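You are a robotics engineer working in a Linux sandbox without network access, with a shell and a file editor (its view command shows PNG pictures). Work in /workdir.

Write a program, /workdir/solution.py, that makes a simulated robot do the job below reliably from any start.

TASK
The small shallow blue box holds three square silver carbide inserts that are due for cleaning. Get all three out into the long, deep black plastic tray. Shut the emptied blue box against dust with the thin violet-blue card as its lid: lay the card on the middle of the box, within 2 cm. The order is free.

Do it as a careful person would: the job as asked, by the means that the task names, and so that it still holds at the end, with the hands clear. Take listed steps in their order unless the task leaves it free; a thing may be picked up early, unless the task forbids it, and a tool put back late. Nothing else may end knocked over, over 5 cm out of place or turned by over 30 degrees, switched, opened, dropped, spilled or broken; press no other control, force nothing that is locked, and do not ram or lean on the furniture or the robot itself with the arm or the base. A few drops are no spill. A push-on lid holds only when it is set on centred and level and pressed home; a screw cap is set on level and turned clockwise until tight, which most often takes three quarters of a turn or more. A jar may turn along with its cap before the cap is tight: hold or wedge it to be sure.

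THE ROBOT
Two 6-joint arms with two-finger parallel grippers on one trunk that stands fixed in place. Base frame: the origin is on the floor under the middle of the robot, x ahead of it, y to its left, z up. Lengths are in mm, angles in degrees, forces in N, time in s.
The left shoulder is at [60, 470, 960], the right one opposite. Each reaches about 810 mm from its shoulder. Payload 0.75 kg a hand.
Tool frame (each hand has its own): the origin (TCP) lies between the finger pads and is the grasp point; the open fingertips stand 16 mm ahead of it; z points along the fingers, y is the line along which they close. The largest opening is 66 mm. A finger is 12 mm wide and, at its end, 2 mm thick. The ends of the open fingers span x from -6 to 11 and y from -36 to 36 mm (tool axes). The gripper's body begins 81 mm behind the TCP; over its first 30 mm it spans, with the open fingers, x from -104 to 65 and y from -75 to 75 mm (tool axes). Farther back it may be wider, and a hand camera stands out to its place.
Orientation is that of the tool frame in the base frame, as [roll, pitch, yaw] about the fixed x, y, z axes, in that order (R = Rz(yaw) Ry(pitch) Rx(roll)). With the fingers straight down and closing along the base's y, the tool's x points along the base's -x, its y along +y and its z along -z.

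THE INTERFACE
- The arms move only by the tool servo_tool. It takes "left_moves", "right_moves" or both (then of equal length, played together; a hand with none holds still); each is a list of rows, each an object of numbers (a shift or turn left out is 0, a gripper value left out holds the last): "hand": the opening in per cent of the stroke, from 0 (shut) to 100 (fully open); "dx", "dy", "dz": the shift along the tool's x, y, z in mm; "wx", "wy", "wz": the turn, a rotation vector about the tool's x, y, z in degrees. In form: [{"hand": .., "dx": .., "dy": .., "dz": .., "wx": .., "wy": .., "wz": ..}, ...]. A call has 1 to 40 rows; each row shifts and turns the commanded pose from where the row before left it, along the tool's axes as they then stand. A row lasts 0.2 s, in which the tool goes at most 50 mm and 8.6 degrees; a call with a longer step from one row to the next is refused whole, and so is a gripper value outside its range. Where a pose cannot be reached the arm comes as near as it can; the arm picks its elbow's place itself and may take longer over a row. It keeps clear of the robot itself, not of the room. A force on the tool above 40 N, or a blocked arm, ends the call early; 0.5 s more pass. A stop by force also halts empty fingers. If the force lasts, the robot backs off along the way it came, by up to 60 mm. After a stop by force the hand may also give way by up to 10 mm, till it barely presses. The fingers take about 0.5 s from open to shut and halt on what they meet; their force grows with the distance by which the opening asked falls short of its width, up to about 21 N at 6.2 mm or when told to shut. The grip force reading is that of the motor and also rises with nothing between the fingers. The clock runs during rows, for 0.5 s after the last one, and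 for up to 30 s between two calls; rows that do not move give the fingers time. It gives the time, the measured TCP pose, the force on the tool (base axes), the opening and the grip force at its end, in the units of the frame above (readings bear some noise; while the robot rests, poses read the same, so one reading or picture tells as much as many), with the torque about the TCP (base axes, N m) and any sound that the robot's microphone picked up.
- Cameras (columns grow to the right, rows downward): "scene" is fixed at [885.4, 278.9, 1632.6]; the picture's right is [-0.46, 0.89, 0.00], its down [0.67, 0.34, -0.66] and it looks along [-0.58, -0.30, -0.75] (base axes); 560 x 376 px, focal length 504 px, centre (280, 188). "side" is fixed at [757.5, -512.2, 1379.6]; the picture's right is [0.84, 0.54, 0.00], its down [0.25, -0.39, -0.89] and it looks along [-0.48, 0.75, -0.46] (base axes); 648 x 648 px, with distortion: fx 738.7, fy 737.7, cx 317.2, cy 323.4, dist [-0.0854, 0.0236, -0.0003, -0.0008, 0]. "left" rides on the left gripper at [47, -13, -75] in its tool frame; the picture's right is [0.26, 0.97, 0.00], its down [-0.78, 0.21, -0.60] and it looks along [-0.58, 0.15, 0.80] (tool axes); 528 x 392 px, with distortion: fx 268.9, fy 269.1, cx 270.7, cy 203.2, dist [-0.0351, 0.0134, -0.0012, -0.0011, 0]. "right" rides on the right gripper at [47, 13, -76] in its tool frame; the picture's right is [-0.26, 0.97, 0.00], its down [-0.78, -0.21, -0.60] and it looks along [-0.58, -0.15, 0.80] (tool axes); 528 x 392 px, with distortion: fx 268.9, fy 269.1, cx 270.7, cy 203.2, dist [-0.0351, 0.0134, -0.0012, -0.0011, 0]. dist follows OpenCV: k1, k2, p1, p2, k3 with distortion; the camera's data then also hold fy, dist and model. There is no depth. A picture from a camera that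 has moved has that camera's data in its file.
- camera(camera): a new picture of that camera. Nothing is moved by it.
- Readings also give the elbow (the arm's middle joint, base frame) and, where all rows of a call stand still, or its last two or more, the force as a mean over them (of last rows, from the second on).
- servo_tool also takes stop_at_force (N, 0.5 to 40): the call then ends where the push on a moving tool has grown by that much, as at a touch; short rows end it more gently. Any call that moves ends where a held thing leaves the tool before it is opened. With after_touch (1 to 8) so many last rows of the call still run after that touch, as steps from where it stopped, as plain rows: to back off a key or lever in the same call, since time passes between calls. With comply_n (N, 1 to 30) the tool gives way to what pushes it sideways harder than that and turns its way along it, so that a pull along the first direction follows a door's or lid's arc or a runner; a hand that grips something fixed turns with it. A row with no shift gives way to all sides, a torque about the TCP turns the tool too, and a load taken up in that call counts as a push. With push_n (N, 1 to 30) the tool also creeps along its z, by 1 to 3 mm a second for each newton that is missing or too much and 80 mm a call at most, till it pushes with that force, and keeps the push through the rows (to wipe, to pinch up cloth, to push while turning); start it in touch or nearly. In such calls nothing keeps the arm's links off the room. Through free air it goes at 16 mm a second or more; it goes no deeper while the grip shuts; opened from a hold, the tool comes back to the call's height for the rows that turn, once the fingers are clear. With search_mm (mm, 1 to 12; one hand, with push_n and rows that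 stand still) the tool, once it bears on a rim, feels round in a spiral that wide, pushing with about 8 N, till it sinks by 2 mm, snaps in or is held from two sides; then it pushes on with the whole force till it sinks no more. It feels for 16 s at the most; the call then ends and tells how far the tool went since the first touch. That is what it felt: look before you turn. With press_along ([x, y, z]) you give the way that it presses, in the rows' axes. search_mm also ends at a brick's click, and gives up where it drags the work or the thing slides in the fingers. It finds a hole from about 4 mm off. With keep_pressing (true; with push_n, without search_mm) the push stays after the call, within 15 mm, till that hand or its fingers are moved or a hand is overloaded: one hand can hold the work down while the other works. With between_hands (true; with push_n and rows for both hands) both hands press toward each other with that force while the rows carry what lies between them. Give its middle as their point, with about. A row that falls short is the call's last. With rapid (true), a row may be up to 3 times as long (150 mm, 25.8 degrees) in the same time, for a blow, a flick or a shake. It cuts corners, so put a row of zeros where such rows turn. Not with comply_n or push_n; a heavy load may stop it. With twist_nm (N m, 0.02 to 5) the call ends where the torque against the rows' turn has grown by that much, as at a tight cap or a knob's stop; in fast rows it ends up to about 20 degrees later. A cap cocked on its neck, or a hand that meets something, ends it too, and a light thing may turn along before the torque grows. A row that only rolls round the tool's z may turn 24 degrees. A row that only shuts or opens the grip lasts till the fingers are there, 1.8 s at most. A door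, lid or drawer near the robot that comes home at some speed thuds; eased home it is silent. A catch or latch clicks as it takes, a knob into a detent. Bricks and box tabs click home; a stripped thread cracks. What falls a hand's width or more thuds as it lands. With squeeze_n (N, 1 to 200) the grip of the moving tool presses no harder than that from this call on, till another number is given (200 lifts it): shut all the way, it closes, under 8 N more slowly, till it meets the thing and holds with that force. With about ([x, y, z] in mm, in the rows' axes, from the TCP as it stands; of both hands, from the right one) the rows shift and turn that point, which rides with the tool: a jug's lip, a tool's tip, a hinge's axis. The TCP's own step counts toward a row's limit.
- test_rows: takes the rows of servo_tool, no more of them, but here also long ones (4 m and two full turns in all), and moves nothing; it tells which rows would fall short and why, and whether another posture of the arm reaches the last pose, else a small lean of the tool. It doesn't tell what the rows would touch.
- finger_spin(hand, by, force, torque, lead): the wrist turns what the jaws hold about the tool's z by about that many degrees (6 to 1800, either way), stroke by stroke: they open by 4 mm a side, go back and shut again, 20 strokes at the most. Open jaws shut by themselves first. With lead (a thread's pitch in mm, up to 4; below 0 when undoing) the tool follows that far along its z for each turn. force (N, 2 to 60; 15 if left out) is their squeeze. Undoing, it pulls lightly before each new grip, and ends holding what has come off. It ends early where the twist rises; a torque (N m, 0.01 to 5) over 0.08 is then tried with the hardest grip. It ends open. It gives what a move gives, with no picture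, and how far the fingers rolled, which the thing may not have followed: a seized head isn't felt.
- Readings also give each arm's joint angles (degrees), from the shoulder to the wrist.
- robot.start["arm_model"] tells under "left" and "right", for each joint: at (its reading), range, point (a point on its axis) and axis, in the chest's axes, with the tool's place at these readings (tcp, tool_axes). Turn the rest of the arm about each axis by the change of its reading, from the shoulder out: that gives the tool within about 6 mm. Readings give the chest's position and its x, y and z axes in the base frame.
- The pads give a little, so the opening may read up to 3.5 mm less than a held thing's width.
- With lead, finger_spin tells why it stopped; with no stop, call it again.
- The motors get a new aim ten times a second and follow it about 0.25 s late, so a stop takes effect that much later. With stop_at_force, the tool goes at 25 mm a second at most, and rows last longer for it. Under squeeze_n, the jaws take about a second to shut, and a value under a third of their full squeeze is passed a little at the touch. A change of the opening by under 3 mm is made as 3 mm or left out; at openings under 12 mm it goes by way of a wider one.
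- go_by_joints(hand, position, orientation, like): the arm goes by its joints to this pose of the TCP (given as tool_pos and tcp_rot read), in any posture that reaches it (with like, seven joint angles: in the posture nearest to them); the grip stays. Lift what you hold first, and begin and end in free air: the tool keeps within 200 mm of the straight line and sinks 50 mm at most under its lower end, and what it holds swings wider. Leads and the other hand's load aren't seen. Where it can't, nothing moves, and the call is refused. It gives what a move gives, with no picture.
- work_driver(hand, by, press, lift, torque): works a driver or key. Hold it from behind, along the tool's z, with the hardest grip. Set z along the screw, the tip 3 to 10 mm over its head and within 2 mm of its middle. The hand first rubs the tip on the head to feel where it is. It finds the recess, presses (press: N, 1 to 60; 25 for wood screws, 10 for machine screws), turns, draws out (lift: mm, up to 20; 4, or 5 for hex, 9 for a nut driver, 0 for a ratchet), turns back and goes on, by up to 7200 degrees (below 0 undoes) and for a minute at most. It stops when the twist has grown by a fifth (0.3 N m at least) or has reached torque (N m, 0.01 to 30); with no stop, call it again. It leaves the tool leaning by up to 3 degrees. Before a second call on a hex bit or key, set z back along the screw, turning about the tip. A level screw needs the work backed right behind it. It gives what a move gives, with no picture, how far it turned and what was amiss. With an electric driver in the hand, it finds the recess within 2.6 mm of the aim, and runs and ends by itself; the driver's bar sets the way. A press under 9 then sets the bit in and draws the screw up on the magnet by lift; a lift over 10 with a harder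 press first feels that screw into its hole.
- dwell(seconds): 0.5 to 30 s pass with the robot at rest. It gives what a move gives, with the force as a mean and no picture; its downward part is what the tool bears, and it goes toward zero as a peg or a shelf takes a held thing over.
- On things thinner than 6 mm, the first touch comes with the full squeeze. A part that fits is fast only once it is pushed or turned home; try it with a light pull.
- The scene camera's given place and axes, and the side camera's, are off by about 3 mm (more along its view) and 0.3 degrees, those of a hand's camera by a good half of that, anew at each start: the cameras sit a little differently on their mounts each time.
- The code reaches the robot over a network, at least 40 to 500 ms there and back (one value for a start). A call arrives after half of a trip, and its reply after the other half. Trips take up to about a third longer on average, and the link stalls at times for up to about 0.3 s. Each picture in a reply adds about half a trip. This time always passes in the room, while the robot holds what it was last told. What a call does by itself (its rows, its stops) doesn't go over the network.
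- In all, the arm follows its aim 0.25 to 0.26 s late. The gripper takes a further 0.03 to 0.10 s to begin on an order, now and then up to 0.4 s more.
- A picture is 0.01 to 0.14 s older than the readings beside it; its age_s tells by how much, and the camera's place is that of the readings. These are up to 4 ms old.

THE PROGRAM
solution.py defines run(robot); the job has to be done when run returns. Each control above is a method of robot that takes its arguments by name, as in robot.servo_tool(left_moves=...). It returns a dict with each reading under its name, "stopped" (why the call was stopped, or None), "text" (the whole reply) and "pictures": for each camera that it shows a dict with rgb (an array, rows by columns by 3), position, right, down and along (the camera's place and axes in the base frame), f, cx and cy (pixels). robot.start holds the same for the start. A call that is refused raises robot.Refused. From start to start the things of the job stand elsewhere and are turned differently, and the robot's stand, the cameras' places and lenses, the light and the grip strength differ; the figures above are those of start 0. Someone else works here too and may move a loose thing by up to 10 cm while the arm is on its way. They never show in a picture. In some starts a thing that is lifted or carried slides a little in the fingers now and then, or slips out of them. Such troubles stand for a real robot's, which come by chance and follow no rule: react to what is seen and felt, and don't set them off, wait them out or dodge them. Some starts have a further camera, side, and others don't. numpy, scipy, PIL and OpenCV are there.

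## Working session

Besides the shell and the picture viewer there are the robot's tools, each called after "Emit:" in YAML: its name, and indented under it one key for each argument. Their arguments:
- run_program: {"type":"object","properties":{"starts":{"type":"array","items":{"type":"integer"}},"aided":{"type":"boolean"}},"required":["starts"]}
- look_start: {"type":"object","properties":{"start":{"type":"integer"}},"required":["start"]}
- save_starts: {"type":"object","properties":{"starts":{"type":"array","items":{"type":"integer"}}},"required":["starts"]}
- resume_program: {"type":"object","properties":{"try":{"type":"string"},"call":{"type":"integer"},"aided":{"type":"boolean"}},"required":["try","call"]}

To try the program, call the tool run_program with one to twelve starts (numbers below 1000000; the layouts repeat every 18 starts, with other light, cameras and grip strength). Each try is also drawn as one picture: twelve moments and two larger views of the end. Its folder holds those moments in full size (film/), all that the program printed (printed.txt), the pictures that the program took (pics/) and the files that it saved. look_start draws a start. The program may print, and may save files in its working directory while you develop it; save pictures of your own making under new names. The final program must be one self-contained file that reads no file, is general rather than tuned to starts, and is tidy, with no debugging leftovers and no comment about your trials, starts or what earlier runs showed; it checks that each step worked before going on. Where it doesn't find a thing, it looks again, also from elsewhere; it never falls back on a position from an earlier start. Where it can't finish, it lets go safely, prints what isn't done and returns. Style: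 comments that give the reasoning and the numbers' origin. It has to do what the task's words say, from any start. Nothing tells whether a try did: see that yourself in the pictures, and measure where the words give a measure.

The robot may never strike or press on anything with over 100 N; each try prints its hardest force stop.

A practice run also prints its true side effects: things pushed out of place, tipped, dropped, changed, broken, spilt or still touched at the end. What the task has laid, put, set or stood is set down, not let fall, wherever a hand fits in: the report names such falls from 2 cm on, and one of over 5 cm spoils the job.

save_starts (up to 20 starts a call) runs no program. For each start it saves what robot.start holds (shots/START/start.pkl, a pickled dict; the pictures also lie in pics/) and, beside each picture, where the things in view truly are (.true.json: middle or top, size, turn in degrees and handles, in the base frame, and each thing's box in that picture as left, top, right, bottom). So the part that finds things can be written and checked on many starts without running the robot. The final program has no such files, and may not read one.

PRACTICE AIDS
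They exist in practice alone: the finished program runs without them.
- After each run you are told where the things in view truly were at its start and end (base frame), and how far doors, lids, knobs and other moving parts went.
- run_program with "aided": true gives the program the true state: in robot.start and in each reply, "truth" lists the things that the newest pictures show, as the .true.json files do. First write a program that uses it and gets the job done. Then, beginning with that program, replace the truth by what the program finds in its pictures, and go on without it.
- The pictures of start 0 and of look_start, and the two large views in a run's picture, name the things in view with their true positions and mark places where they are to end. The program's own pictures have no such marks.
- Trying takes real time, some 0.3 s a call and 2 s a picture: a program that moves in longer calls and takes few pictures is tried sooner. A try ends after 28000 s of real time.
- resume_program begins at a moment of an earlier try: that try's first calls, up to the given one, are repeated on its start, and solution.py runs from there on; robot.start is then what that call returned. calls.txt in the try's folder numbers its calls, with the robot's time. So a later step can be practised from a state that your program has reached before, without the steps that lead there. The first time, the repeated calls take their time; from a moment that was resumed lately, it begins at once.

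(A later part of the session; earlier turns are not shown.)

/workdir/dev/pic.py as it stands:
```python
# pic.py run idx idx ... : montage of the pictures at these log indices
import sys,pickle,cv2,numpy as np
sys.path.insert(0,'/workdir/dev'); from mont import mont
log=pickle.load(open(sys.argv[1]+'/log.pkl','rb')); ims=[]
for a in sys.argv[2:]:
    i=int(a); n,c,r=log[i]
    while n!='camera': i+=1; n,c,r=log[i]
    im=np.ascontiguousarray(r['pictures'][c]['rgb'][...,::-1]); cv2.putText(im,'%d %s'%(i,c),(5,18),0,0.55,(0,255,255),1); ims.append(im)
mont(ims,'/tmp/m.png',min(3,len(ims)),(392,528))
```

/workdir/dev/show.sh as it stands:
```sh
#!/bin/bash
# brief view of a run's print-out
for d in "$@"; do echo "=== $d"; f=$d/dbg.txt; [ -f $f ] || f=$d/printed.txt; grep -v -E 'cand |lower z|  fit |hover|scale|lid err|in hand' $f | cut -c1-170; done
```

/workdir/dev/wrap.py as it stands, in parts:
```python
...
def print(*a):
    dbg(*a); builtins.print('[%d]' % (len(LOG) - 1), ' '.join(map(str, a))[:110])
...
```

Emit:
run_program:
  starts: [38,39,42,43,45,46,47,48,49,52,58,62]

```text
start 38: the program ran to its end; ended at 186 s after 138 calls; force stops 0; side effects: none; picture: runs/034_start38/film.png
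truly, at the start (base frame, mm): carbide insert middle [290.0, -144.0, 885.0], turned -90.0 degrees; green wet grinder trough middle [410.0, -120.0, 914.0], turned 0.0 degrees; carbide insert middle [295.0, -105.0, 885.0], turned -90.0 degrees; carbide insert middle [290.0, -120.0, 885.0], turned -90.0 degrees; diamond hone card middle [249.0, -2.0, 882.0], turned -90.0 degrees; insert tray middle [290.0, -120.0, 888.0], turned -90.0 degrees; beech blank middle [324.0, -380.0, 900.0], turned -85.0 degrees; wax tin lid middle [454.0, -400.0, 916.0], turned -90.0 degrees; wax tin middle [454.0, -400.0, 899.0], turned -90.0 degrees; sanding block middle [534.0, -300.0, 895.0], turned -5.0 degrees; worn carbide insert middle [529.0, 320.0, 954.0], turned -108.0 degrees; insert screw middle [529.0, 320.0, 951.0], turned -90.0 degrees; helical cutterhead middle [529.0, 330.0, 923.0], turned -90.0 degrees; waterstone middle [524.0, 610.0, 898.0], turned -90.0 degrees; beeswax puck middle [564.0, -420.0, 891.0], turned -90.0 degrees; cutterhead cradle middle [529.0, 320.0, 903.0], turned -90.0 degrees
truly, at the end (base frame, mm): carbide insert middle [410.0, -143.0, 885.0], turned -90.0 degrees; green wet grinder trough middle [414.0, -120.0, 914.0], turned 0.0 degrees; carbide insert middle [384.0, -74.0, 885.0], turned 178.0 degrees; carbide insert middle [420.0, -100.0, 885.0], turned -92.0 degrees; diamond hone card middle [287.0, -129.0, 898.0], turned -90.0 degrees; insert tray middle [286.0, -125.0, 888.0], turned -90.0 degrees; beech blank middle [324.0, -380.0, 900.0], turned -85.0 degrees; wax tin lid middle [454.0, -400.0, 916.0], turned -90.0 degrees; wax tin middle [454.0, -400.0, 899.0], turned -90.0 degrees; worn carbide insert middle [529.0, 320.0, 954.0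], turned -108.0 degrees; insert screw middle [529.0, 320.0, 951.0], turned -90.0 degrees; helical cutterhead middle [529.0, 330.0, 923.0], turned -90.0 degrees; cutterhead cradle middle [529.0, 320.0, 903.0], turned -90.0 degrees; sanding block middle [534.0, -300.0, 895.0], turned -5.0 degrees; wooden mallet middle [444.0, -560.0, 910.0], turned 2.0 degrees; beeswax puck middle [564.0, -420.0, 891.0], turned -90.0 degrees
[88] Trying again: a move didn't finish: stopped in row 6 (right hand): the held thing left the tool; the commanded
[138] The inserts lie in the tray and the card lies on the box.

start 39: the program ran to its end; ended at 235 s after 152 calls; force stops 0; side effects: none; picture: runs/034_start39/film.png
truly, at the start (base frame, mm): carbide insert middle [390.0, -44.0, 885.0], turned -90.0 degrees; green wet grinder trough middle [518.0, -24.0, 914.0], turned 179.0 degrees; carbide insert middle [395.0, -5.0, 885.0], turned -90.0 degrees; carbide insert middle [390.0, -20.0, 885.0], turned -90.0 degrees; diamond hone card middle [455.0, 177.0, 882.0], turned -90.0 degrees; insert tray middle [390.0, -20.0, 888.0], turned -90.0 degrees; beech blank middle [424.0, -280.0, 900.0], turned -85.0 degrees; wax tin lid middle [554.0, -300.0, 916.0], turned -90.0 degrees; wax tin middle [554.0, -300.0, 899.0], turned -90.0 degrees; polishing block middle [634.0, 90.0, 896.0], turned -5.0 degrees; sanding block middle [634.0, -200.0, 895.0], turned -5.0 degrees
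truly, at the end (base frame, mm): carbide insert middle [474.0, -39.0, 885.0], turned -76.0 degrees; green wet grinder trough middle [514.0, -25.0, 914.0], turned 178.0 degrees; carbide insert middle [529.0, -1.0, 885.0], turned 112.0 degrees; carbide insert middle [519.0, -99.0, 885.0], turned 87.0 degrees; diamond hone card middle [390.0, -16.0, 898.0], turned -90.0 degrees; insert tray middle [388.0, -17.0, 888.0], turned -90.0 degrees; beech blank middle [424.0, -280.0, 900.0], turned -85.0 degrees; wax tin lid middle [554.0, -300.0, 916.0], turned -90.0 degrees; wax tin middle [554.0, -300.0, 899.0], turned -90.0 degrees; wooden mallet middle [544.0, -460.0, 910.0], turned 2.0 degrees
[29] Trying again: a move didn't finish: stopped in row 29 (right hand): the held thing left the tool; the commande
[95] Trying again: a move didn't finish: stopped in row 7 (right hand): the held thing left the tool; the commanded
[139] Trying again: a move didn't finish: stopped in row 11 (left hand): the held thing left the tool; the commanded
[152] The inserts lie in the tray and the card lies on the box.

start 42: the program ran to its end; ended at 267 s after 164 calls; force stops 0; side effects: none; picture: runs/034_start42/film.png
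truly, at the start (base frame, mm): carbide insert middle [390.0, -44.0, 885.0], turned -90.0 degrees; green wet grinder trough middle [510.0, -20.0, 914.0], turned 0.0 degrees; carbide insert middle [395.0, -5.0, 885.0], turned -90.0 degrees; carbide insert middle [390.0, -20.0, 885.0], turned -90.0 degrees; diamond hone card middle [515.0, 173.0, 882.0], turned -90.0 degrees; insert tray middle [390.0, -20.0, 888.0], turned -90.0 degrees; beech blank middle [424.0, -280.0, 900.0], turned -85.0 degrees; wax tin lid middle [554.0, -300.0, 916.0], turned -90.0 degrees; wax tin middle [554.0, -300.0, 899.0], turned -90.0 degrees; polishing block middle [634.0, 90.0, 896.0], turned -5.0 degrees; sanding block middle [634.0, -200.0, 895.0], turned -5.0 degrees
truly, at the end (base frame, mm): carbide insert middle [516.0, -150.0, 885.0], turned -91.0 degrees; green wet grinder trough middle [510.0, -73.0, 914.0], turned -1.0 degrees; carbide insert middle [487.0, -12.0, 885.0], turned 107.0 degrees; carbide insert middle [520.0, -119.0, 885.0], turned -91.0 degrees; diamond hone card middle [387.0, -25.0, 898.0], turned -91.0 degrees; insert tray middle [387.0, -24.0, 888.0], turned -90.0 degrees; beech blank middle [424.0, -280.0, 900.0], turned -85.0 degrees; wax tin lid middle [554.0, -300.0, 916.0], turned -90.0 degrees; wax tin middle [554.0, -300.0, 899.0], turned -90.0 degrees; helical cutterhead middle [629.0, 430.0, 923.0], turned -90.0 degrees; wooden mallet middle [544.0, -460.0, 910.0], turned 2.0 degrees
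[96] Trying again: a move didn't finish: stopped in row 9 (right hand): the held thing left the tool; the commanded
[164] The inserts lie in the tray and the card lies on the box.

start 43: the program ran to its end; ended at 279 s after 166 calls; force stops 0; side effects: none; picture: runs/034_start43/film.png
truly, at the start (base frame, mm): carbide insert middle [340.0, -94.0, 885.0], turned -90.0 degrees; green wet grinder trough middle [460.0, -70.0, 914.0], turned 0.0 degrees; carbide insert middle [345.0, -55.0, 885.0], turned -90.0 degrees; carbide insert middle [340.0, -70.0, 885.0], turned -90.0 degrees; diamond hone card middle [369.0, 154.0, 882.0], turned -90.0 degrees; insert tray middle [340.0, -70.0, 888.0], turned -90.0 degrees; beech blank middle [374.0, -330.0, 900.0], turned -85.0 degrees; wax tin lid middle [504.0, -350.0, 916.0], turned -90.0 degrees; polishing block middle [584.0, 40.0, 896.0], turned -5.0 degrees; wax tin middle [504.0, -350.0, 899.0], turned -90.0 degrees; sanding block middle [584.0, -250.0, 895.0], turned -5.0 degrees; walnut panel middle [609.0, -90.0, 889.0], turned -90.0 degrees; worn carbide insert middle [579.0, 370.0, 954.0], turned -108.0 degrees; star wrench middle [690.0, 160.0, 889.0], turned -90.0 degrees
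truly, at the end (base frame, mm): carbide insert middle [459.0, -122.0, 885.0], turned -91.0 degrees; green wet grinder trough middle [457.0, -70.0, 914.0], turned -1.0 degrees; carbide insert middle [457.0, -81.0, 885.0], turned -1.0 degrees; carbide insert middle [457.0, -154.0, 885.0], turned -91.0 degrees; diamond hone card middle [332.0, -74.0, 898.0], turned -91.0 degrees; insert tray middle [333.0, -74.0, 888.0], turned -90.0 degrees; beech blank middle [374.0, -330.0, 900.0], turned -85.0 degrees; wax tin lid middle [504.0, -350.0, 916.0], turned -90.0 degrees; wax tin middle [504.0, -350.0, 899.0], turned -90.0 degrees; worn carbide insert middle [579.0, 370.0, 954.0], turned -108.0 degrees; helical cutterhead middle [579.0, 380.0, 923.0], turned -90.0 degrees; cutterhead cradle middle [579.0, 370.0, 903.0], turned -90.0 degrees; wooden mallet middle [494.0, -510.0, 910.0], turned 2.0 degrees; sanding block middle [584.0, -250.0, 895.0], turned -5.0 degrees; beeswax puck middle [614.0, -370.0, 891.0], turned -90.0 degrees
[166] The inserts lie in the tray and the card lies on the box.

start 45: the program ran to its end; ended at 267 s after 203 calls; force stops 0; side effects: none; picture: runs/034_start45/film.png
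truly, at the start (base frame, mm): carbide insert middle [390.0, 6.0, 885.0], turned -90.0 degrees; green wet grinder trough middle [510.0, 30.0, 914.0], turned 0.0 degrees; carbide insert middle [395.0, 45.0, 885.0], turned -90.0 degrees; carbide insert middle [390.0, 30.0, 885.0], turned -90.0 degrees; diamond hone card middle [481.0, 255.0, 882.0], turned -90.0 degrees; insert tray middle [390.0, 30.0, 888.0], turned -90.0 degrees; beech blank middle [424.0, -230.0, 900.0], turned -85.0 degrees; wax tin lid middle [554.0, -250.0, 916.0], turned -90.0 degrees; wax tin middle [554.0, -250.0, 899.0], turned -90.0 degrees; polishing block middle [634.0, 140.0, 896.0], turned -5.0 degrees; sanding block middle [634.0, -150.0, 895.0], turned -5.0 degrees
truly, at the end (base frame, mm): carbide insert middle [514.0, 69.0, 885.0], turned -88.0 degrees; green wet grinder trough middle [505.0, 30.0, 914.0], turned 1.0 degrees; carbide insert middle [512.0, 38.0, 885.0], turned -88.0 degrees; carbide insert middle [512.0, 101.0, 885.0], turned -89.0 degrees; diamond hone card middle [395.0, 31.0, 898.0], turned -90.0 degrees; insert tray middle [397.0, 29.0, 888.0], turned -90.0 degrees; beech blank middle [424.0, -230.0, 900.0], turned -85.0 degrees; wax tin lid middle [554.0, -250.0, 916.0], turned -90.0 degrees; wax tin middle [554.0, -250.0, 899.0], turned -90.0 degrees; wooden mallet middle [544.0, -410.0, 910.0], turned 2.0 degrees
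[138] Trying again: the card's place is out of reach
[203] The inserts lie in the tray and the card lies on the box.

start 46: the program ran to its end; ended at 313 s after 157 calls; force stops 0; side effects: none; picture: runs/034_start46/film.png
truly, at the start (base frame, mm): carbide insert middle [390.0, -44.0, 885.0], turned -90.0 degrees; green wet grinder trough middle [510.0, -20.0, 914.0], turned 0.0 degrees; carbide insert middle [395.0, -5.0, 885.0], turned -90.0 degrees; carbide insert middle [390.0, -20.0, 885.0], turned -90.0 degrees; diamond hone card middle [382.0, 107.0, 882.0], turned -90.0 degrees; insert tray middle [390.0, -20.0, 888.0], turned -90.0 degrees; beech blank middle [424.0, -280.0, 900.0], turned -85.0 degrees; wax tin lid middle [554.0, -300.0, 916.0], turned -90.0 degrees; wax tin middle [554.0, -300.0, 899.0], turned -90.0 degrees; sanding block middle [634.0, -200.0, 895.0], turned -5.0 degrees
truly, at the end (base frame, mm): carbide insert middle [513.0, -93.0, 885.0], turned -92.0 degrees; green wet grinder trough middle [504.0, -20.0, 914.0], turned -1.0 degrees; carbide insert middle [498.0, -51.0, 885.0], turned 174.0 degrees; carbide insert middle [525.0, -50.0, 885.0], turned -92.0 degrees; diamond hone card middle [388.0, -22.0, 898.0], turned -89.0 degrees; insert tray middle [388.0, -24.0, 888.0], turned -90.0 degrees; beech blank middle [424.0, -280.0, 900.0], turned -85.0 degrees; wax tin lid middle [554.0, -300.0, 916.0], turned -90.0 degrees; wax tin middle [554.0, -300.0, 899.0], turned -90.0 degrees; worn carbide insert middle [629.0, 420.0, 954.0], turned -108.0 degrees; helical cutterhead middle [629.0, 430.0, 923.0], turned -90.0 degrees; wooden mallet middle [544.0, -460.0, 910.0], turned 2.0 degrees
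[94]    SOUND 94 ['heard: thud']
[95] Trying again: a move didn't finish: stopped in row 19 (right hand): the held thing left the tool; the commande
[157] The inserts lie in the tray and the card lies on the box.

start 47: the program ran to its end; ended at 319 s after 183 calls; force stops 0; side effects: none; picture: runs/034_start47/film.png
truly, at the start (base frame, mm): carbide insert middle [390.0, -44.0, 885.0], turned -90.0 degrees; green wet grinder trough middle [510.0, -20.0, 914.0], turned 0.0 degrees; carbide insert middle [395.0, -5.0, 885.0], turned -90.0 degrees; carbide insert middle [390.0, -20.0, 885.0], turned -90.0 degrees; diamond hone card middle [355.0, 151.0, 882.0], turned -90.0 degrees; insert tray middle [390.0, -20.0, 888.0], turned -90.0 degrees; beech blank middle [424.0, -280.0, 900.0], turned -85.0 degrees; wax tin lid middle [554.0, -300.0, 916.0], turned -90.0 degrees; wax tin middle [554.0, -300.0, 899.0], turned -90.0 degrees; polishing block middle [634.0, 90.0, 896.0], turned -5.0 degrees
truly, at the end (base frame, mm): carbide insert middle [508.0, -99.0, 885.0], turned -92.0 degrees; green wet grinder trough middle [503.0, -18.0, 914.0], turned 0.0 degrees; carbide insert middle [513.0, -12.0, 885.0], turned -3.0 degrees; carbide insert middle [508.0, -42.0, 885.0], turned -94.0 degrees; diamond hone card middle [389.0, -26.0, 898.0], turned -91.0 degrees; insert tray middle [388.0, -25.0, 888.0], turned -90.0 degrees; beech blank middle [424.0, -280.0, 900.0], turned -85.0 degrees; wax tin lid middle [554.0, -300.0, 916.0], turned -90.0 degrees; wax tin middle [554.0, -300.0, 899.0], turned -90.0 degrees; wooden mallet middle [544.0, -460.0, 910.0], turned 2.0 degrees
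[183] The inserts lie in the tray and the card lies on the box.

start 48: the program ran to its end; ended at 260 s after 165 calls; force stops 0; side effects: none; picture: runs/034_start48/film.png
truly, at the start (base frame, mm): carbide insert middle [390.0, -94.0, 885.0], turned -90.0 degrees; green wet grinder trough middle [510.0, -70.0, 914.0], turned 0.0 degrees; carbide insert middle [395.0, -55.0, 885.0], turned -90.0 degrees; carbide insert middle [390.0, -70.0, 885.0], turned -90.0 degrees; diamond hone card middle [537.0, 118.0, 882.0], turned -90.0 degrees; insert tray middle [390.0, -70.0, 888.0], turned -90.0 degrees; beech blank middle [424.0, -330.0, 900.0], turned -85.0 degrees; wax tin lid middle [554.0, -350.0, 916.0], turned -90.0 degrees; polishing block middle [634.0, 40.0, 896.0], turned -5.0 degrees; wax tin middle [554.0, -350.0, 899.0], turned -90.0 degrees
truly, at the end (base frame, mm): carbide insert middle [493.0, -157.0, 885.0], turned -94.0 degrees; green wet grinder trough middle [511.0, -131.0, 914.0], turned 0.0 degrees; carbide insert middle [513.0, -41.0, 885.0], turned -91.0 degrees; carbide insert middle [519.0, -119.0, 885.0], turned -92.0 degrees; diamond hone card middle [386.0, -73.0, 898.0], turned -90.0 degrees; insert tray middle [383.0, -73.0, 888.0], turned -91.0 degrees; beech blank middle [424.0, -330.0, 900.0], turned -85.0 degrees; wax tin lid middle [554.0, -350.0, 916.0], turned -90.0 degrees; wax tin middle [554.0, -350.0, 899.0], turned -90.0 degrees; helical cutterhead middle [629.0, 380.0, 923.0], turned -90.0 degrees; wooden mallet middle [544.0, -510.0, 910.0], turned 2.0 degrees; cutterhead cradle middle [629.0, 370.0, 903.0], turned -90.0 degrees
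[31] Trying again: a move didn't finish: stopped in row 5 (right hand): the held thing left the tool; the commanded
[91] Trying again: a move didn't finish: stopped in row 7 (right hand): the held thing left the tool; the commanded
[165] The inserts lie in the tray and the card lies on the box.

start 49: the program ran to its end; ended at 285 s after 173 calls; force stops 0; side effects: none; picture: runs/034_start49/film.png
truly, at the start (base frame, mm): carbide insert middle [390.0, 6.0, 885.0], turned -90.0 degrees; green wet grinder trough middle [510.0, 43.0, 914.0], turned -2.0 degrees; carbide insert middle [395.0, 45.0, 885.0], turned -90.0 degrees; carbide insert middle [390.0, 30.0, 885.0], turned -90.0 degrees; diamond hone card middle [399.0, 181.0, 882.0], turned -90.0 degrees; insert tray middle [390.0, 30.0, 888.0], turned -90.0 degrees; beech blank middle [424.0, -230.0, 900.0], turned -85.0 degrees; polishing block middle [634.0, 140.0, 896.0], turned -5.0 degrees; wooden mallet middle [544.0, -410.0, 910.0], turned 2.0 degrees; wax tin lid middle [554.0, -250.0, 916.0], turned -90.0 degrees; wax tin middle [554.0, -250.0, 899.0], turned -90.0 degrees
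truly, at the end (base frame, mm): carbide insert middle [529.0, 18.0, 885.0], turned -91.0 degrees; green wet grinder trough middle [513.0, -35.0, 914.0], turned -3.0 degrees; diamond hone card middle [390.0, 33.0, 898.0], turned -91.0 degrees; insert tray middle [392.0, 32.0, 888.0], turned -91.0 degrees; beech blank middle [424.0, -230.0, 900.0], turned -85.0 degrees; wax tin lid middle [554.0, -250.0, 916.0], turned -90.0 degrees; wax tin middle [554.0, -250.0, 899.0], turned -90.0 degrees; wooden mallet middle [544.0, -410.0, 910.0], turned 2.0 degrees; helical cutterhead middle [629.0, 480.0, 923.0], turned -90.0 degrees
[74] Trying again: a move didn't finish: stopped in row 9 (right hand): the held thing left the tool; the commanded
[173] The inserts lie in the tray and the card lies on the box.

start 52: the program ran to its end; ended at 267 s after 168 calls; force stops 0; side effects: none; picture: runs/034_start52/film.png
truly, at the start (base frame, mm): carbide insert middle [440.0, -44.0, 885.0], turned -90.0 degrees; green wet grinder trough middle [560.0, -20.0, 914.0], turned 0.0 degrees; carbide insert middle [445.0, -5.0, 885.0], turned -90.0 degrees; carbide insert middle [440.0, -20.0, 885.0], turned -90.0 degrees; diamond hone card middle [553.0, 179.0, 882.0], turned -90.0 degrees; insert tray middle [440.0, -20.0, 888.0], turned -90.0 degrees; beech blank middle [474.0, -280.0, 900.0], turned -85.0 degrees; wax tin lid middle [604.0, -300.0, 916.0], turned -90.0 degrees
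truly, at the end (base frame, mm): green wet grinder trough middle [558.0, -20.0, 914.0], turned 0.0 degrees; carbide insert middle [571.0, -44.0, 885.0], turned -91.0 degrees; diamond hone card middle [439.0, -20.0, 898.0], turned -91.0 degrees; insert tray middle [442.0, -18.0, 888.0], turned -90.0 degrees; beech blank middle [474.0, -280.0, 900.0], turned -85.0 degrees; wax tin lid middle [604.0, -300.0, 916.0], turned -90.0 degrees; wax tin middle [604.0, -300.0, 899.0], turned -90.0 degrees
[97] Trying again: a move didn't finish: stopped in row 5 (right hand): the held thing left the tool; the commanded
[168] The inserts lie in the tray and the card lies on the box.

start 58: the program ran to its end; ended at 258 s after 167 calls; force stops 0; side effects: none; picture: runs/034_start58/film.png
truly, at the start (base frame, mm): carbide insert middle [340.0, 6.0, 885.0], turned -90.0 degrees; green wet grinder trough middle [451.0, 133.0, 914.0], turned 177.0 degrees; carbide insert middle [345.0, 45.0, 885.0], turned -90.0 degrees; carbide insert middle [340.0, 30.0, 885.0], turned -90.0 degrees; diamond hone card middle [316.0, 207.0, 882.0], turned -90.0 degrees; insert tray middle [340.0, 30.0, 888.0], turned -90.0 degrees; beech blank middle [374.0, -230.0, 900.0], turned -85.0 degrees; wax tin lid middle [504.0, -250.0, 916.0], turned -90.0 degrees; wax tin middle [504.0, -250.0, 899.0], turned -90.0 degrees; polishing block middle [584.0, 140.0, 896.0], turned -5.0 degrees; sanding block middle [584.0, -150.0, 895.0], turned -5.0 degrees; walnut panel middle [609.0, 10.0, 889.0], turned -90.0 degrees; star wrench middle [690.0, 260.0, 889.0], turned -90.0 degrees; worn carbide insert middle [579.0, 470.0, 954.0], turned -108.0 degrees
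truly, at the end (base frame, mm): carbide insert middle [446.0, 96.0, 885.0], turned -93.0 degrees; green wet grinder trough middle [449.0, 133.0, 914.0], turned 177.0 degrees; carbide insert middle [449.0, 128.0, 885.0], turned -92.0 degrees; carbide insert middle [444.0, 66.0, 885.0], turned -92.0 degrees; diamond hone card middle [330.0, 27.0, 898.0], turned -90.0 degrees; insert tray middle [330.0, 28.0, 888.0], turned -90.0 degrees; beech blank middle [374.0, -230.0, 900.0], turned -85.0 degrees; wax tin lid middle [504.0, -250.0, 916.0], turned -90.0 degrees; wax tin middle [504.0, -250.0, 899.0], turned -90.0 degrees; worn carbide insert middle [579.0, 470.0, 954.0], turned -108.0 degrees; wooden mallet middle [494.0, -410.0, 910.0], turned 2.0 degrees; helical cutterhead middle [579.0, 480.0, 923.0], turned -90.0 degrees; cutterhead cradle middle [579.0, 470.0, 903.0], turned -90.0 degrees; beeswax puck middle [614.0, -270.0, 891.0], turned -90.0 degrees
[167] The inserts lie in the tray and the card lies on the box.

start 62: the program ran to its end; ended at 816 s after 427 calls; force stops 0; side effects: none; picture: runs/034_start62/film.png
truly, at the start (base frame, mm): carbide insert middle [340.0, -44.0, 885.0], turned -90.0 degrees; green wet grinder trough middle [448.0, -39.0, 914.0], turned -177.0 degrees; carbide insert middle [345.0, -5.0, 885.0], turned -90.0 degrees; carbide insert middle [340.0, -20.0, 885.0], turned -90.0 degrees; diamond hone card middle [328.0, 175.0, 882.0], turned -90.0 degrees; insert tray middle [340.0, -20.0, 888.0], turned -90.0 degrees; beech blank middle [374.0, -280.0, 900.0], turned -85.0 degrees; wax tin lid middle [504.0, -300.0, 916.0], turned -90.0 degrees; wax tin middle [504.0, -300.0, 899.0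], turned -90.0 degrees; sanding block middle [584.0, -200.0, 895.0], turned -5.0 degrees; polishing block middle [584.0, 90.0, 896.0], turned -5.0 degrees; walnut panel middle [609.0, -40.0, 889.0], turned -90.0 degrees
truly, at the end (base frame, mm): green wet grinder trough middle [447.0, -40.0, 914.0], turned -177.0 degrees; carbide insert middle [453.0, -38.0, 885.0], turned -177.0 degrees; diamond hone card middle [338.0, -26.0, 898.0], turned -90.0 degrees; insert tray middle [340.0, -25.0, 888.0], turned -90.0 degrees; beech blank middle [374.0, -280.0, 900.0], turned -85.0 degrees; wax tin lid middle [504.0, -300.0, 916.0], turned -90.0 degrees; wax tin middle [504.0, -300.0, 899.0], turned -90.0 degrees; wooden mallet middle [494.0, -460.0, 910.0], turned 2.0 degrees; helical cutterhead middle [579.0, 430.0, 923.0], turned -90.0 degrees; cutterhead cradle middle [579.0, 420.0, 903.0], turned -90.0 degrees; beeswax puck middle [614.0, -320.0, 891.0], turned -90.0 degrees; sanding block middle [584.0, -200.0, 895.0], turned -5.0 degrees
[103] Trying again: the hand camera can't make out the tray
[185] Trying again: the hand camera can't make out the tray
[267] Trying again: the hand camera can't make out the tray
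[427] The inserts lie in the tray and the card lies on the box.
```

```bash
cd /workdir && dev/show.sh runs/034_start62 | cut -c1-150 | sed -n 20,85p; dev/show.sh runs/034_start45 | cut -c1-200 | grep -v "in tray" | tail -22
```

```text
[48] survey tray at (453.6, -39.6, 880.0), turned -90.0 0.42
[50] search tray at (446.4, -43.2, 880.0), turned -87.0 0.42
[53] search tray at (180.8, 196.4, 880.0), turned -45.5 0.38
[55] search tray at (552.4, 74.0, 880.0), turned 14.5 -0.02
[57] search tray at (216.8, 248.0, 880.0), turned -83.0 0.39
[59] search tray at (451.6, -32.8, 880.0), turned -87.0 0.32
[62] search tray at (170.0, -103.6, 880.0), turned 47.0 0.54
[65]     tray tray at (165.6, -104.3, 881.6), turned 51.4 0.07 wrong 0.07
[68] survey tray at (453.6, -39.6, 880.0), turned -90.0 0.41
[70] search tray at (446.4, -43.2, 880.0), turned -87.0 0.43
[73] search tray at (195.2, 398.0, 880.0), turned -73.0 0.33
[75] search tray at (552.4, 74.0, 880.0), turned 13.0 -0.02
[77] search tray at (216.8, 248.0, 880.0), turned -83.0 0.37
[79] search tray at (451.6, -32.8, 880.0), turned -88.5 0.32
[82] search tray at (173.6, -103.6, 880.0), turned 48.5 0.51
[85]     tray tray at (178.6, -103.7, 881.6), turned 51.8 0.10 wrong 0.07
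[88] survey tray at (453.6, -39.6, 880.0), turned -90.0 0.42
[90] search tray at (446.4, -43.2, 880.0), turned -87.0 0.41
[93] search tray at (195.2, 398.0, 880.0), turned -73.0 0.34
[95] search tray at (552.4, 74.0, 880.0), turned 13.0 -0.02
[97] search tray at (216.8, 248.0, 880.0), turned -83.0 0.37
[99] search tray at (451.6, -32.8, 880.0), turned -87.0 0.35
[102] search tray at (170.0, -103.6, 880.0), turned 47.0 0.53
[103] Trying again: the hand camera can't make out the tray
[107]     tray tray at (174.4, -103.9, 881.3), turned 52.1 0.10 wrong 0.07
[110] survey tray at (453.6, -39.6, 880.0), turned -90.0 0.42
[112] search tray at (446.4, -43.2, 880.0), turned -87.0 0.43
[115] search tray at (180.8, 196.4, 880.0), turned -45.5 0.4
[117] search tray at (552.4, 74.0, 880.0), turned 13.0 -0.02
[119] search tray at (216.8, 248.0, 880.0), turned -83.0 0.39
[121] search tray at (451.6, -32.8, 880.0), turned -87.0 0.35
[124] search tray at (170.0, -103.6, 880.0), turned 47.0 0.53
[127]     tray tray at (177.3, -101.5, 881.3), turned 48.1 0.12 wrong 0.09
[130] survey tray at (453.6, -39.6, 880.0), turned -90.0 0.42
[132] search tray at (446.4, -43.2, 880.0), turned -87.0 0.42
[135] search tray at (180.8, 196.4, 880.0), turned -47.0 0.4
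[137] search tray at (545.2, 74.0, 880.0), turned 13.0 -0.02
[139] search tray at (216.8, 248.0, 880.0), turned -83.0 0.4
[141] search tray at (451.6, -32.8, 880.0), turned -87.0 0.33
[144] search tray at (170.0, -107.2, 880.0), turned 48.5 0.52
[147]     tray tray at (177.5, -109.3, 881.3), turned 53.4 0.13 wrong 0.06
[150] survey tray at (453.6, -39.6, 880.0), turned -90.0 0.42
[152] search tray at (446.4, -43.2, 880.0), turned -87.0 0.44
[155] search tray at (180.8, 196.4, 880.0), turned -47.0 0.4
[157] search tray at (545.2, 74.0, 880.0), turned 14.5 -0.02
[159] search tray at (216.8, 248.0, 880.0), turned -83.0 0.39
[161] search tray at (451.6, -32.8, 880.0), turned -87.0 0.33
[164] search tray at (170.0, -103.6, 880.0), turned 47.0 0.54
[167]     tray tray at (175.8, -101.5, 881.3), turned 50.0 0.07 wrong 0.06
[170] survey tray at (453.6, -39.6, 880.0), turned -90.0 0.42
[172] search tray at (446.4, -43.2, 880.0), turned -87.0 0.42
[175] search tray at (195.2, 398.0, 880.0), turned -73.0 0.33
[177] search tray at (556.0, 74.0, 880.0), turned 14.5 -0.02
[179] search tray at (188.0, 64.4, 880.0), turned -53.0 0.36
[181] search tray at (451.6, -32.8, 880.0), turned -88.5 0.32
[184] search tray at (170.0, -100.0, 880.0), turned 45.5 0.54
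[185] Trying again: the hand camera can't make out the tray
[189]     tray tray at (171.6, -104.3, 881.5), turned 52.4 0.09 wrong 0.06
[192] survey tray at (453.6, -39.6, 880.0), turned -90.0 0.41
[194] search tray at (446.4, -43.2, 880.0), turned -87.0 0.45
[197] search tray at (180.8, 196.4, 880.0), turned -45.5 0.4
[199] search tray at (548.8, 74.0, 880.0), turned 14.5 -0.02
[201] search tray at (216.8, 248.0, 880.0), turned -83.0 0.38
[203] search tray at (451.6, -32.8, 880.0), turned -87.0 0.35
[206] search tray at (170.0, -103.6, 880.0), turned 47.0 0.54
[209]     tray tray at (177.5, -105.7, 881.5), turned 51.0 0.11 wrong 0.08
[93]   down: off [-1.9 -0.3 -0.1] tilt [ 0.7 -0.   0. ]
[94]   grip 14.2 [394.5  44.  883.8]
[96] drop hold(op 22 turn 0 lean 15 roll 7 shift [-10.  -3.] up 0 cost 3.6 short 0.0 None) [510.5  40.7 880.5]
[99]     tray tray at (507.0, 27.3, 879.0), turned -91.1 0.82 wrong 0.01
[114]     tray tray at (505.2, 27.7, 879.0), turned -91.3 0.97 wrong 0.07
[119]     tray tray at (504.6, 27.7, 879.8), turned -91.5 0.96 wrong 0.08
[123] card plan (hold(op 64 turn 0 lean 0 roll 0 shift [0. 0.] up 0 cost 0.3 short 0.0 None), hold(op 61 turn 0 lean 0 roll 0 shift [0. 0.] up 0 cost 5.6 short 1.6 tray))
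[123] take card at (479.3, 255.6, 879.0), turned -92.2 hold(op 64 turn 0 lean 0 roll 0 shift [0. 0.] up 0 cost 0.3 short 0.0 None)
[136]   down: off [-0.4  2.9 -0.9] tilt [ 0.4  0.3 -0. ]
[137]   grip 53.5 [477.3 254.6 879.8]
[138] Trying again: the card's place is out of reach
[138] route [array([477.2, 255.4, 910.6]), array([479.3, 255.6, 910.6])] hold(op 61 turn 0 lean 0 roll 0 shift [0. 0.] up 0 cost 0.0 short 0.0 None)
[164]     tray tray at (506.7, 28.6, 879.8), turned -91.2 0.96 wrong 0.08
[166] card plan (hold(op 64 turn 0 lean 5 roll 0 shift [0.5 0. ] up 0 cost 0.4 short 0.0 None), hold(op 61 turn 0 lean 5 roll 0 shift [0.5 0. ] up 0 cost 3.9 short 1.8 tr
[166] take card at (479.4, 255.7, 878.7), turned -91.6 hold(op 64 turn 0 lean 5 roll 0 shift [0.5 0. ] up 0 cost 0.4 short 0.0 None)
[178]   down: off [-1.5  0.3 -0.8] tilt [0.3 0.5 0. ]
[179]   grip 53.5 [479.3 256.  879.7]
[180] route [array([391.8, 172.8, 910.6]), array([393.7,  26.6, 910.6])] hold(op 61 turn 0 lean 5 roll 0 shift [0.5 0. ] up 0 cost 4.4 short 1.8 tray)
[185]     box below box at (391.8, 37.1, 879.6), turned -93.3 0.2
[202]     at box card at (395.6, 27.6, 898.1), turned -91.9 0.92/0.97 [5.2 1.2 0. ]
[202] lid card at (395.6, 27.6, 898.1), turned -91.9 box at (399.8, 27.1, 879.6), turned -91.8 0.03
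[203] The inserts lie in the tray and the card lies on the box.
```

```bash
cd /workdir && dev/show.sh runs/034_start62 | cut -c1-150 | sed -n 1,20p; dev/show.sh runs/034_start62 | cut -c1-150 | sed -n 110,150p | grep -v search; python3 dev/pic.py runs/034_start62 2 3 8 44 47 50 59 62 65
```

```text
=== runs/034_start62
[4] survey tray at (453.6, -39.6, 880.0), turned -90.0 0.38
[6] search tray at (432.0, -32.4, 880.0), turned -83.0 0.42
[9] search tray at (177.2, 192.8, 880.0), turned -45.5 0.42
[11] search tray at (556.0, 74.0, 880.0), turned 14.5 -0.02
[13] search tray at (184.4, 60.8, 880.0), turned -50.0 0.35
[15] search tray at (451.6, -32.8, 880.0), turned -87.0 0.32
[18] search tray at (162.8, -103.6, 880.0), turned 53.0 0.45
[19] survey box at (374.0, -10.0, 880.0), turned -83.0 0.49
[19] survey card at (340.2, 185.4, 880.0), turned -90.0 0.61
[25]     tray tray at (161.5, -106.1, 881.6), turned 53.0 0.11 wrong 0.05
[28] survey tray at (453.6, -39.6, 880.0), turned -90.0 0.41
[30] search tray at (446.4, -43.2, 880.0), turned -87.0 0.43
[33] search tray at (195.2, 398.0, 880.0), turned -73.0 0.33
[35] search tray at (541.6, 70.4, 880.0), turned 13.0 -0.02
[37] search tray at (216.8, 248.0, 880.0), turned -83.0 0.4
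[39] search tray at (451.6, -32.8, 880.0), turned -87.0 0.33
[42] search tray at (170.0, -103.6, 880.0), turned 47.0 0.55
[45]     tray tray at (163.1, -102.9, 881.6), turned 49.9 0.09 wrong 0.06
[48] survey tray at (453.6, -39.6, 880.0), turned -90.0 0.42
[271]     tray tray at (172.4, -106.3, 881.4), turned 47.7 0.12 wrong 0.08
[274] survey tray at (453.6, -39.6, 880.0), turned -90.0 0.42
[279]     tray tray at (450.1, -46.2, 881.4), turned 92.2 1.00 wrong 0.00
[279]     in tray [] 0
[281] take insert at (338.1, -48.7, 885.7), turned -0.9 hold(op 23 turn 270 lean 0 roll 0 shift [0. 0.] up 0 cost 1.8 short 0.0 None)
[294]   down: off [-0.   0.3 -0.6] tilt [-0.8  0.2  0. ]
[295]   grip 14.1 [337.5 -44.1 885.7]
[297] drop hold(op 22 turn 0 lean 0 roll 0 shift [-75.   0.] up 0 cost 2.3 short 0.0 None) [ 452.9 -121.2  881.4]
[300]     tray tray at (447.8, -38.2, 881.2), turned 92.5 0.76 wrong 0.00
[300]     in tray [] 0
[313]     tray tray at (451.2, -41.2, 881.2), turned 92.8 0.94 wrong 0.04
[313]     in tray [insert at (453.0, -111.4, 885.2), turned 3.4] 1
[315] take insert at (334.4, -22.4, 885.0), turned -1.3 hold(op 23 turn 270 lean 0 roll 0 shift [2. 0.] up 0 cost 2.3 short 0.0 None)
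[326]   down: off [ 0.1  0.8 -0.8] tilt [-0.9  0.3  0. ]
[327]   grip 14.1 [335.5 -22.3 885.8]
[329] drop hold(op 22 turn 0 lean 5 roll -7 shift [-30.   8.] up 0 cost 2.7 short 0.0 None) [460.6 -70.8 882.9]
[332]     tray tray at (449.4, -40.1, 881.0), turned 93.0 0.88 wrong 0.00
[332]     in tray [] 1
[345]     tray tray at (448.4, -44.9, 881.0), turned 92.4 0.98 wrong 0.07
[345]     in tray [insert at (454.9, -71.5, 885.0), turned 3.2, insert at (448.9, -114.3, 885.0), turned 2.8] 2
[347] take insert at (337.7, -8.2, 884.8), turned -0.6 hold(op 23 turn 180 lean -5 roll 0 shift [-0.7  0. ] up 0 cost 1.0 short 0.0 None)
[358]   down: off [ 0.2  0.6 -1.5] tilt [-0.3  0.7  0. ]
[359]   grip 14.1 [340.2  -6.  885.3]
[361] drop hold(op 22 turn 0 lean 10 roll -7 shift [5. 8.] up 0 cost 2.4 short 0.0 None) [456.2 -39.6 883.2]
[364]     tray tray at (446.9, -44.4, 879.6), turned 92.4 0.98 wrong 0.03
[364]     in tray [] 2
[379]     tray tray at (445.9, -44.6, 879.6), turned 92.4 0.99 wrong 0.08
[379]     in tray [insert at (451.9, -37.6, 883.6), turned 1.9, insert at (453.5, -71.3, 883.6), turned 2.6, insert at (447.3, -114.1, 883.6), turned 
[383]     tray tray at (445.3, -44.7, 880.5), turned 92.5 0.98 wrong 0.09
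[383]     in tray [insert at (451.9, -37.5, 884.5), turned 2.4, insert at (453.6, -71.1, 884.5), turned 3.3, insert at (447.6, -114.0, 884.5), turned 
[390]     tray tray at (451.0, -41.0, 876.6), turned 94.8 0.87 wrong 0.06
[390]     in tray [insert at (457.3, -69.5, 880.6), turned 6.6, insert at (454.0, -36.3, 880.6), turned 5.6] 3
[392] card plan (hold(op 64 turn 0 lean 5 roll 0 shift [0.5 0. ] up 0 cost 0.2 short 0.0 None), hold(op 61 turn 0 lean 5 roll 0 shift [0.5 0. ] up 0 c
[392] take card at (331.4, 178.3, 876.8), turned -88.5 hold(op 64 turn 0 lean 5 roll 0 shift [0.5 0. ] up 0 cost 0.2 short 0.0 None)
[401]   down: off [-0.3  1.9 -0.7] tilt [0.2 0.1 0. ]
[402]   grip 53.5 [327.  177.8 878.4]
[403] route [array([333.3,  63.1, 907.8]), array([339.3, -23.9, 907.8])] hold(op 61 turn 0 lean 5 roll 0 shift [0.5 0. ] up 0 cost 17.1 short 4.8 tray
[408]     box below box at (361.2, -11.4, 876.8), turned -174.9 -0.0
[426]     at box card at (335.1, -27.6, 900.2), turned -91.1 0.88/0.97 [-3.1  0.   0. ]
[426] lid card at (335.1, -27.6, 900.2), turned -91.1 box at (341.2, -25.4, 876.8), turned -93.9 0.05
```

View /tmp/m.png

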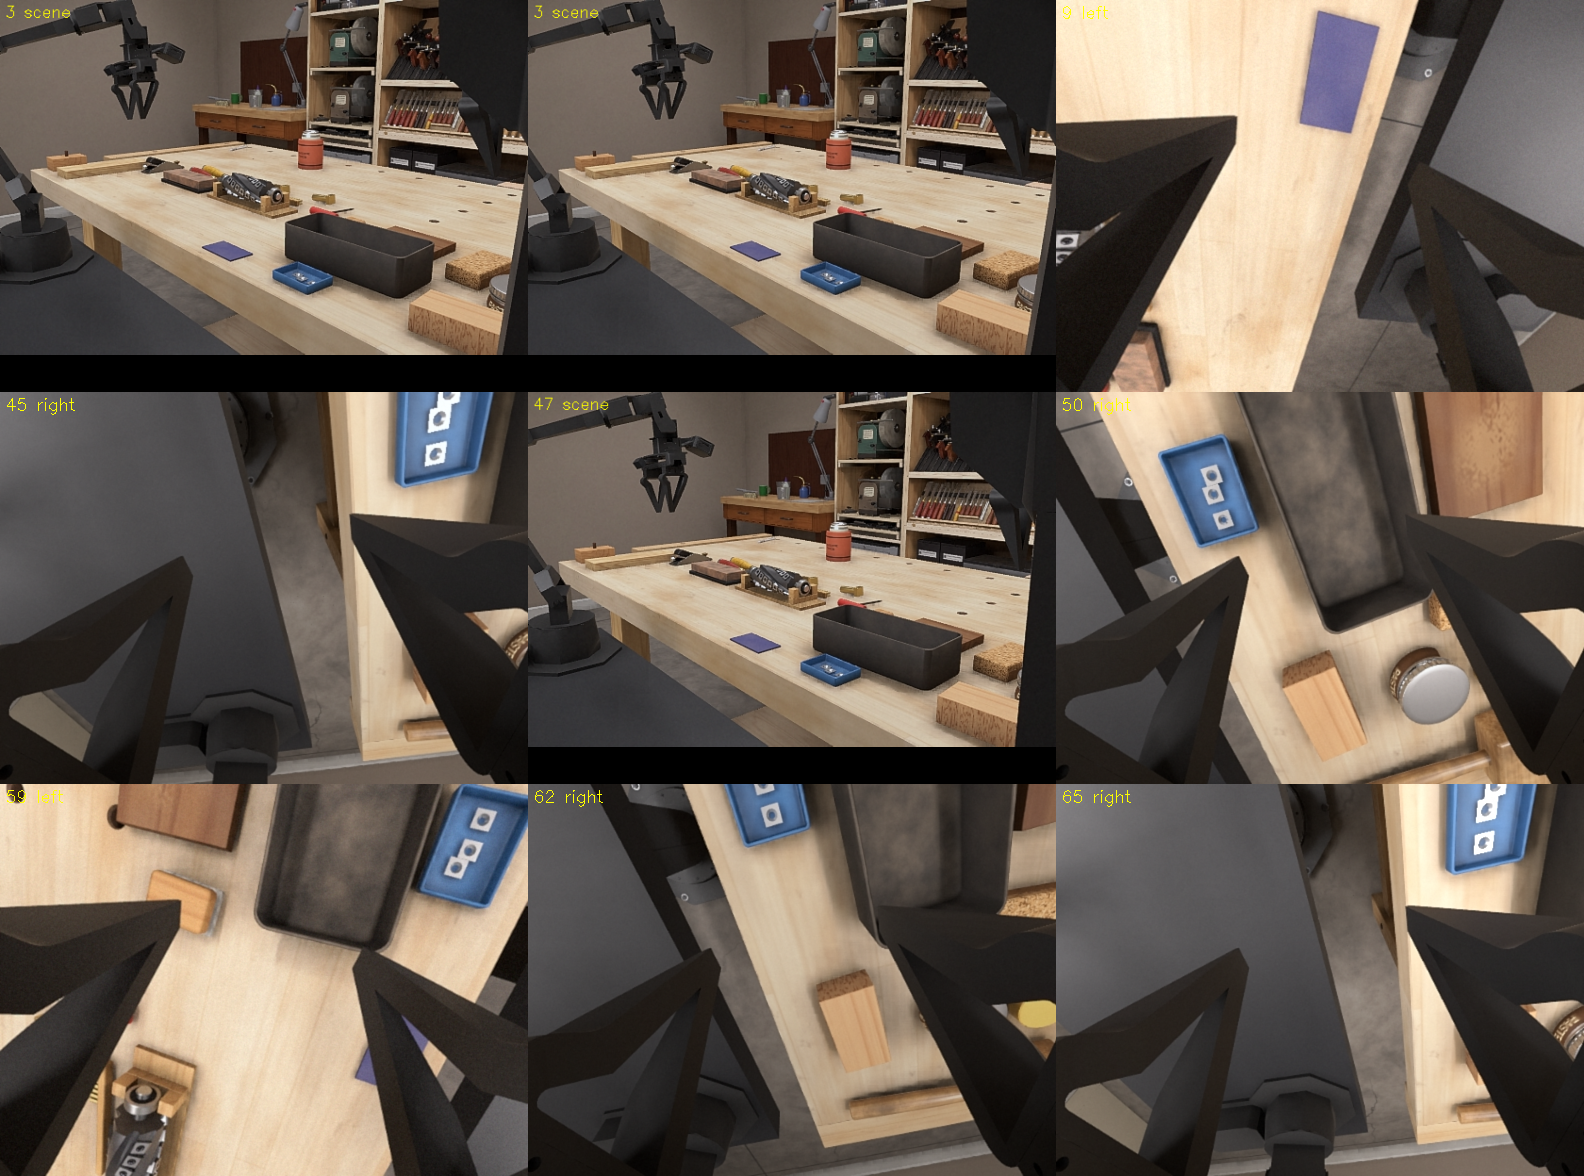

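```bash
cd /workdir && ls dev shots | head -120 | tr '\n' ' '; python3 dev/pic.py runs/034_start62 3 4 27 28; python3 - <<'E'
import pickle,glob,numpy as np
for s in range(38):
    st=pickle.load(open(f'/workdir/shots/{s}/start.pkl','rb'))
    print(s,[(k,np.round(p['position']).astype(int).tolist(),round(np.degrees(np.arcsin(-p['along'][2])))) for k,p in st['pictures'].items() if k in('scene','side')])
E
```

```text
dev: aims.py base.py calls.py col.py ed.py exp.py exp1.py exp2.py exp3.py exp4.py grips.py injcard.py inject.py kin.py lags.py lay.py lib.py lifts.py mkres.sh model.py model13.py mont.py near.py pic.py pinches.py poses.py reach.py replay.py resume.py show.sh slips.py src_018 src_025 src_030 src_032 state.py t1.py t2.py t3.py t4.py tau.py texts.py ti.py tl.py tlid.py tp2.py tplan.py ts.py tt1.py tt2.py tt3.py tt4.py tt5.py tv1.py tv2.py wrap.py  shots: 0 1 10 11 12 13 14 15 16 17 18 19 2 20 21 22 23 24 25 26 27 28 29 3 30 31 32 33 34 35 36 37 4 5 6 7 8 9 0 [('scene', [885, 279, 1633], 49), ('side', [758, -512, 1380], 28)]
1 [('scene', [782, -24, 1668], 55), ('side', [473, 826, 1277], 18)]
2 [('scene', [-229, -310, 1714], 45), ('side', [275, -754, 1297], 18)]
3 [('scene', [979, 360, 1390], 27), ('side', [421, -702, 1272], 15)]
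4 [('scene', [-202, 552, 1335], 24), ('side', [407, 709, 1335], 25)]
5 [('scene', [800, -394, 1450], 34), ('side', [562, 794, 1212], 12)]
6 [('scene', [232, 766, 1259], 16), ('side', [184, -681, 1259], 14)]
7 [('scene', [785, -360, 1556], 46), ('side', [401, -735, 1270], 15)]
8 [('scene', [626, -508, 1521], 42), ('side', [-184, -538, 1288], 17)]
9 [('scene', [294, -337, 1707], 55), ('side', [607, 798, 1293], 20)]
10 [('scene', [909, -328, 1440], 34), ('side', [398, -701, 1305], 18)]
11 [('scene', [766, 335, 1634], 47), ('side', [485, -677, 1342], 22)]
12 [('scene', [671, 291, 1700], 59), ('side', [176, 697, 1282], 17)]
13 [('scene', [592, -459, 1547], 44), ('side', [495, 792, 1216], 12)]
14 [('scene', [-380, 454, 1284], 16), ('side', [197, 769, 1284], 20)]
15 [('scene', [680, -538, 1356], 25), ('side', [27, 723, 1356], 21)]
16 [('scene', [92, 716, 1246], 14), ('side', [153, -630, 1342], 20)]
17 [('scene', [537, -480, 1589], 48), ('side', [488, 792, 1190], 12)]
18 [('scene', [998, 89, 1555], 41), ('side', [331, -655, 1209], 10)]
19 [('scene', [-406, 436, 1221], 10), ('side', [505, 739, 1359], 26)]
20 [('scene', [-417, -413, 1388], 21), ('side', [641, 848, 1388], 18)]
21 [('scene', [915, 239, 1566], 41), ('side', [47, 710, 1275], 16)]
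22 [('scene', [-258, 502, 1344], 24), ('side', [642, 635, 1344], 25)]
23 [('scene', [690, -475, 1444], 32), ('side', [71, 696, 1262], 16)]
24 [('scene', [500, -381, 1697], 59), ('side', [965, 5, 1529], 40)]
25 [('scene', [643, 901, 1656], 33), ('side', [318, -732, 1304], 18)]
26 [('scene', [609, -563, 1458], 35), ('side', [178, 776, 1219], 13)]
27 [('scene', [876, 37, 1640], 51), ('side', [506, 818, 1319], 21)]
28 [('scene', [478, -594, 1503], 38), ('side', [477, 712, 1273], 17)]
29 [('scene', [863, 341, 1537], 38), ('side', [499, -690, 1295], 17)]
30 [('scene', [958, -183, 1508], 39), ('side', [184, 712, 1225], 13)]
31 [('scene', [898, 337, 1552], 38), ('side', [512, -941, 1250], 10)]
32 [('scene', [775, 574, 1463], 32), ('side', [599, -586, 1189], 9)]
33 [('scene', [887, -167, 1558], 45), ('side', [337, -612, 1370], 23)]
34 [('scene', [1208, 196, 1830], 45), ('side', [49, 673, 1316], 18)]
35 [('scene', [538, -571, 1470], 36), ('side', [341, 1084, 1496], 24)]
36 [('scene', [880, 117, 1672], 53), ('side', [407, -628, 1330], 20)]
37 [('scene', [898, 306, 1524], 38), ('side', [216, -650, 1201], 10)]
```

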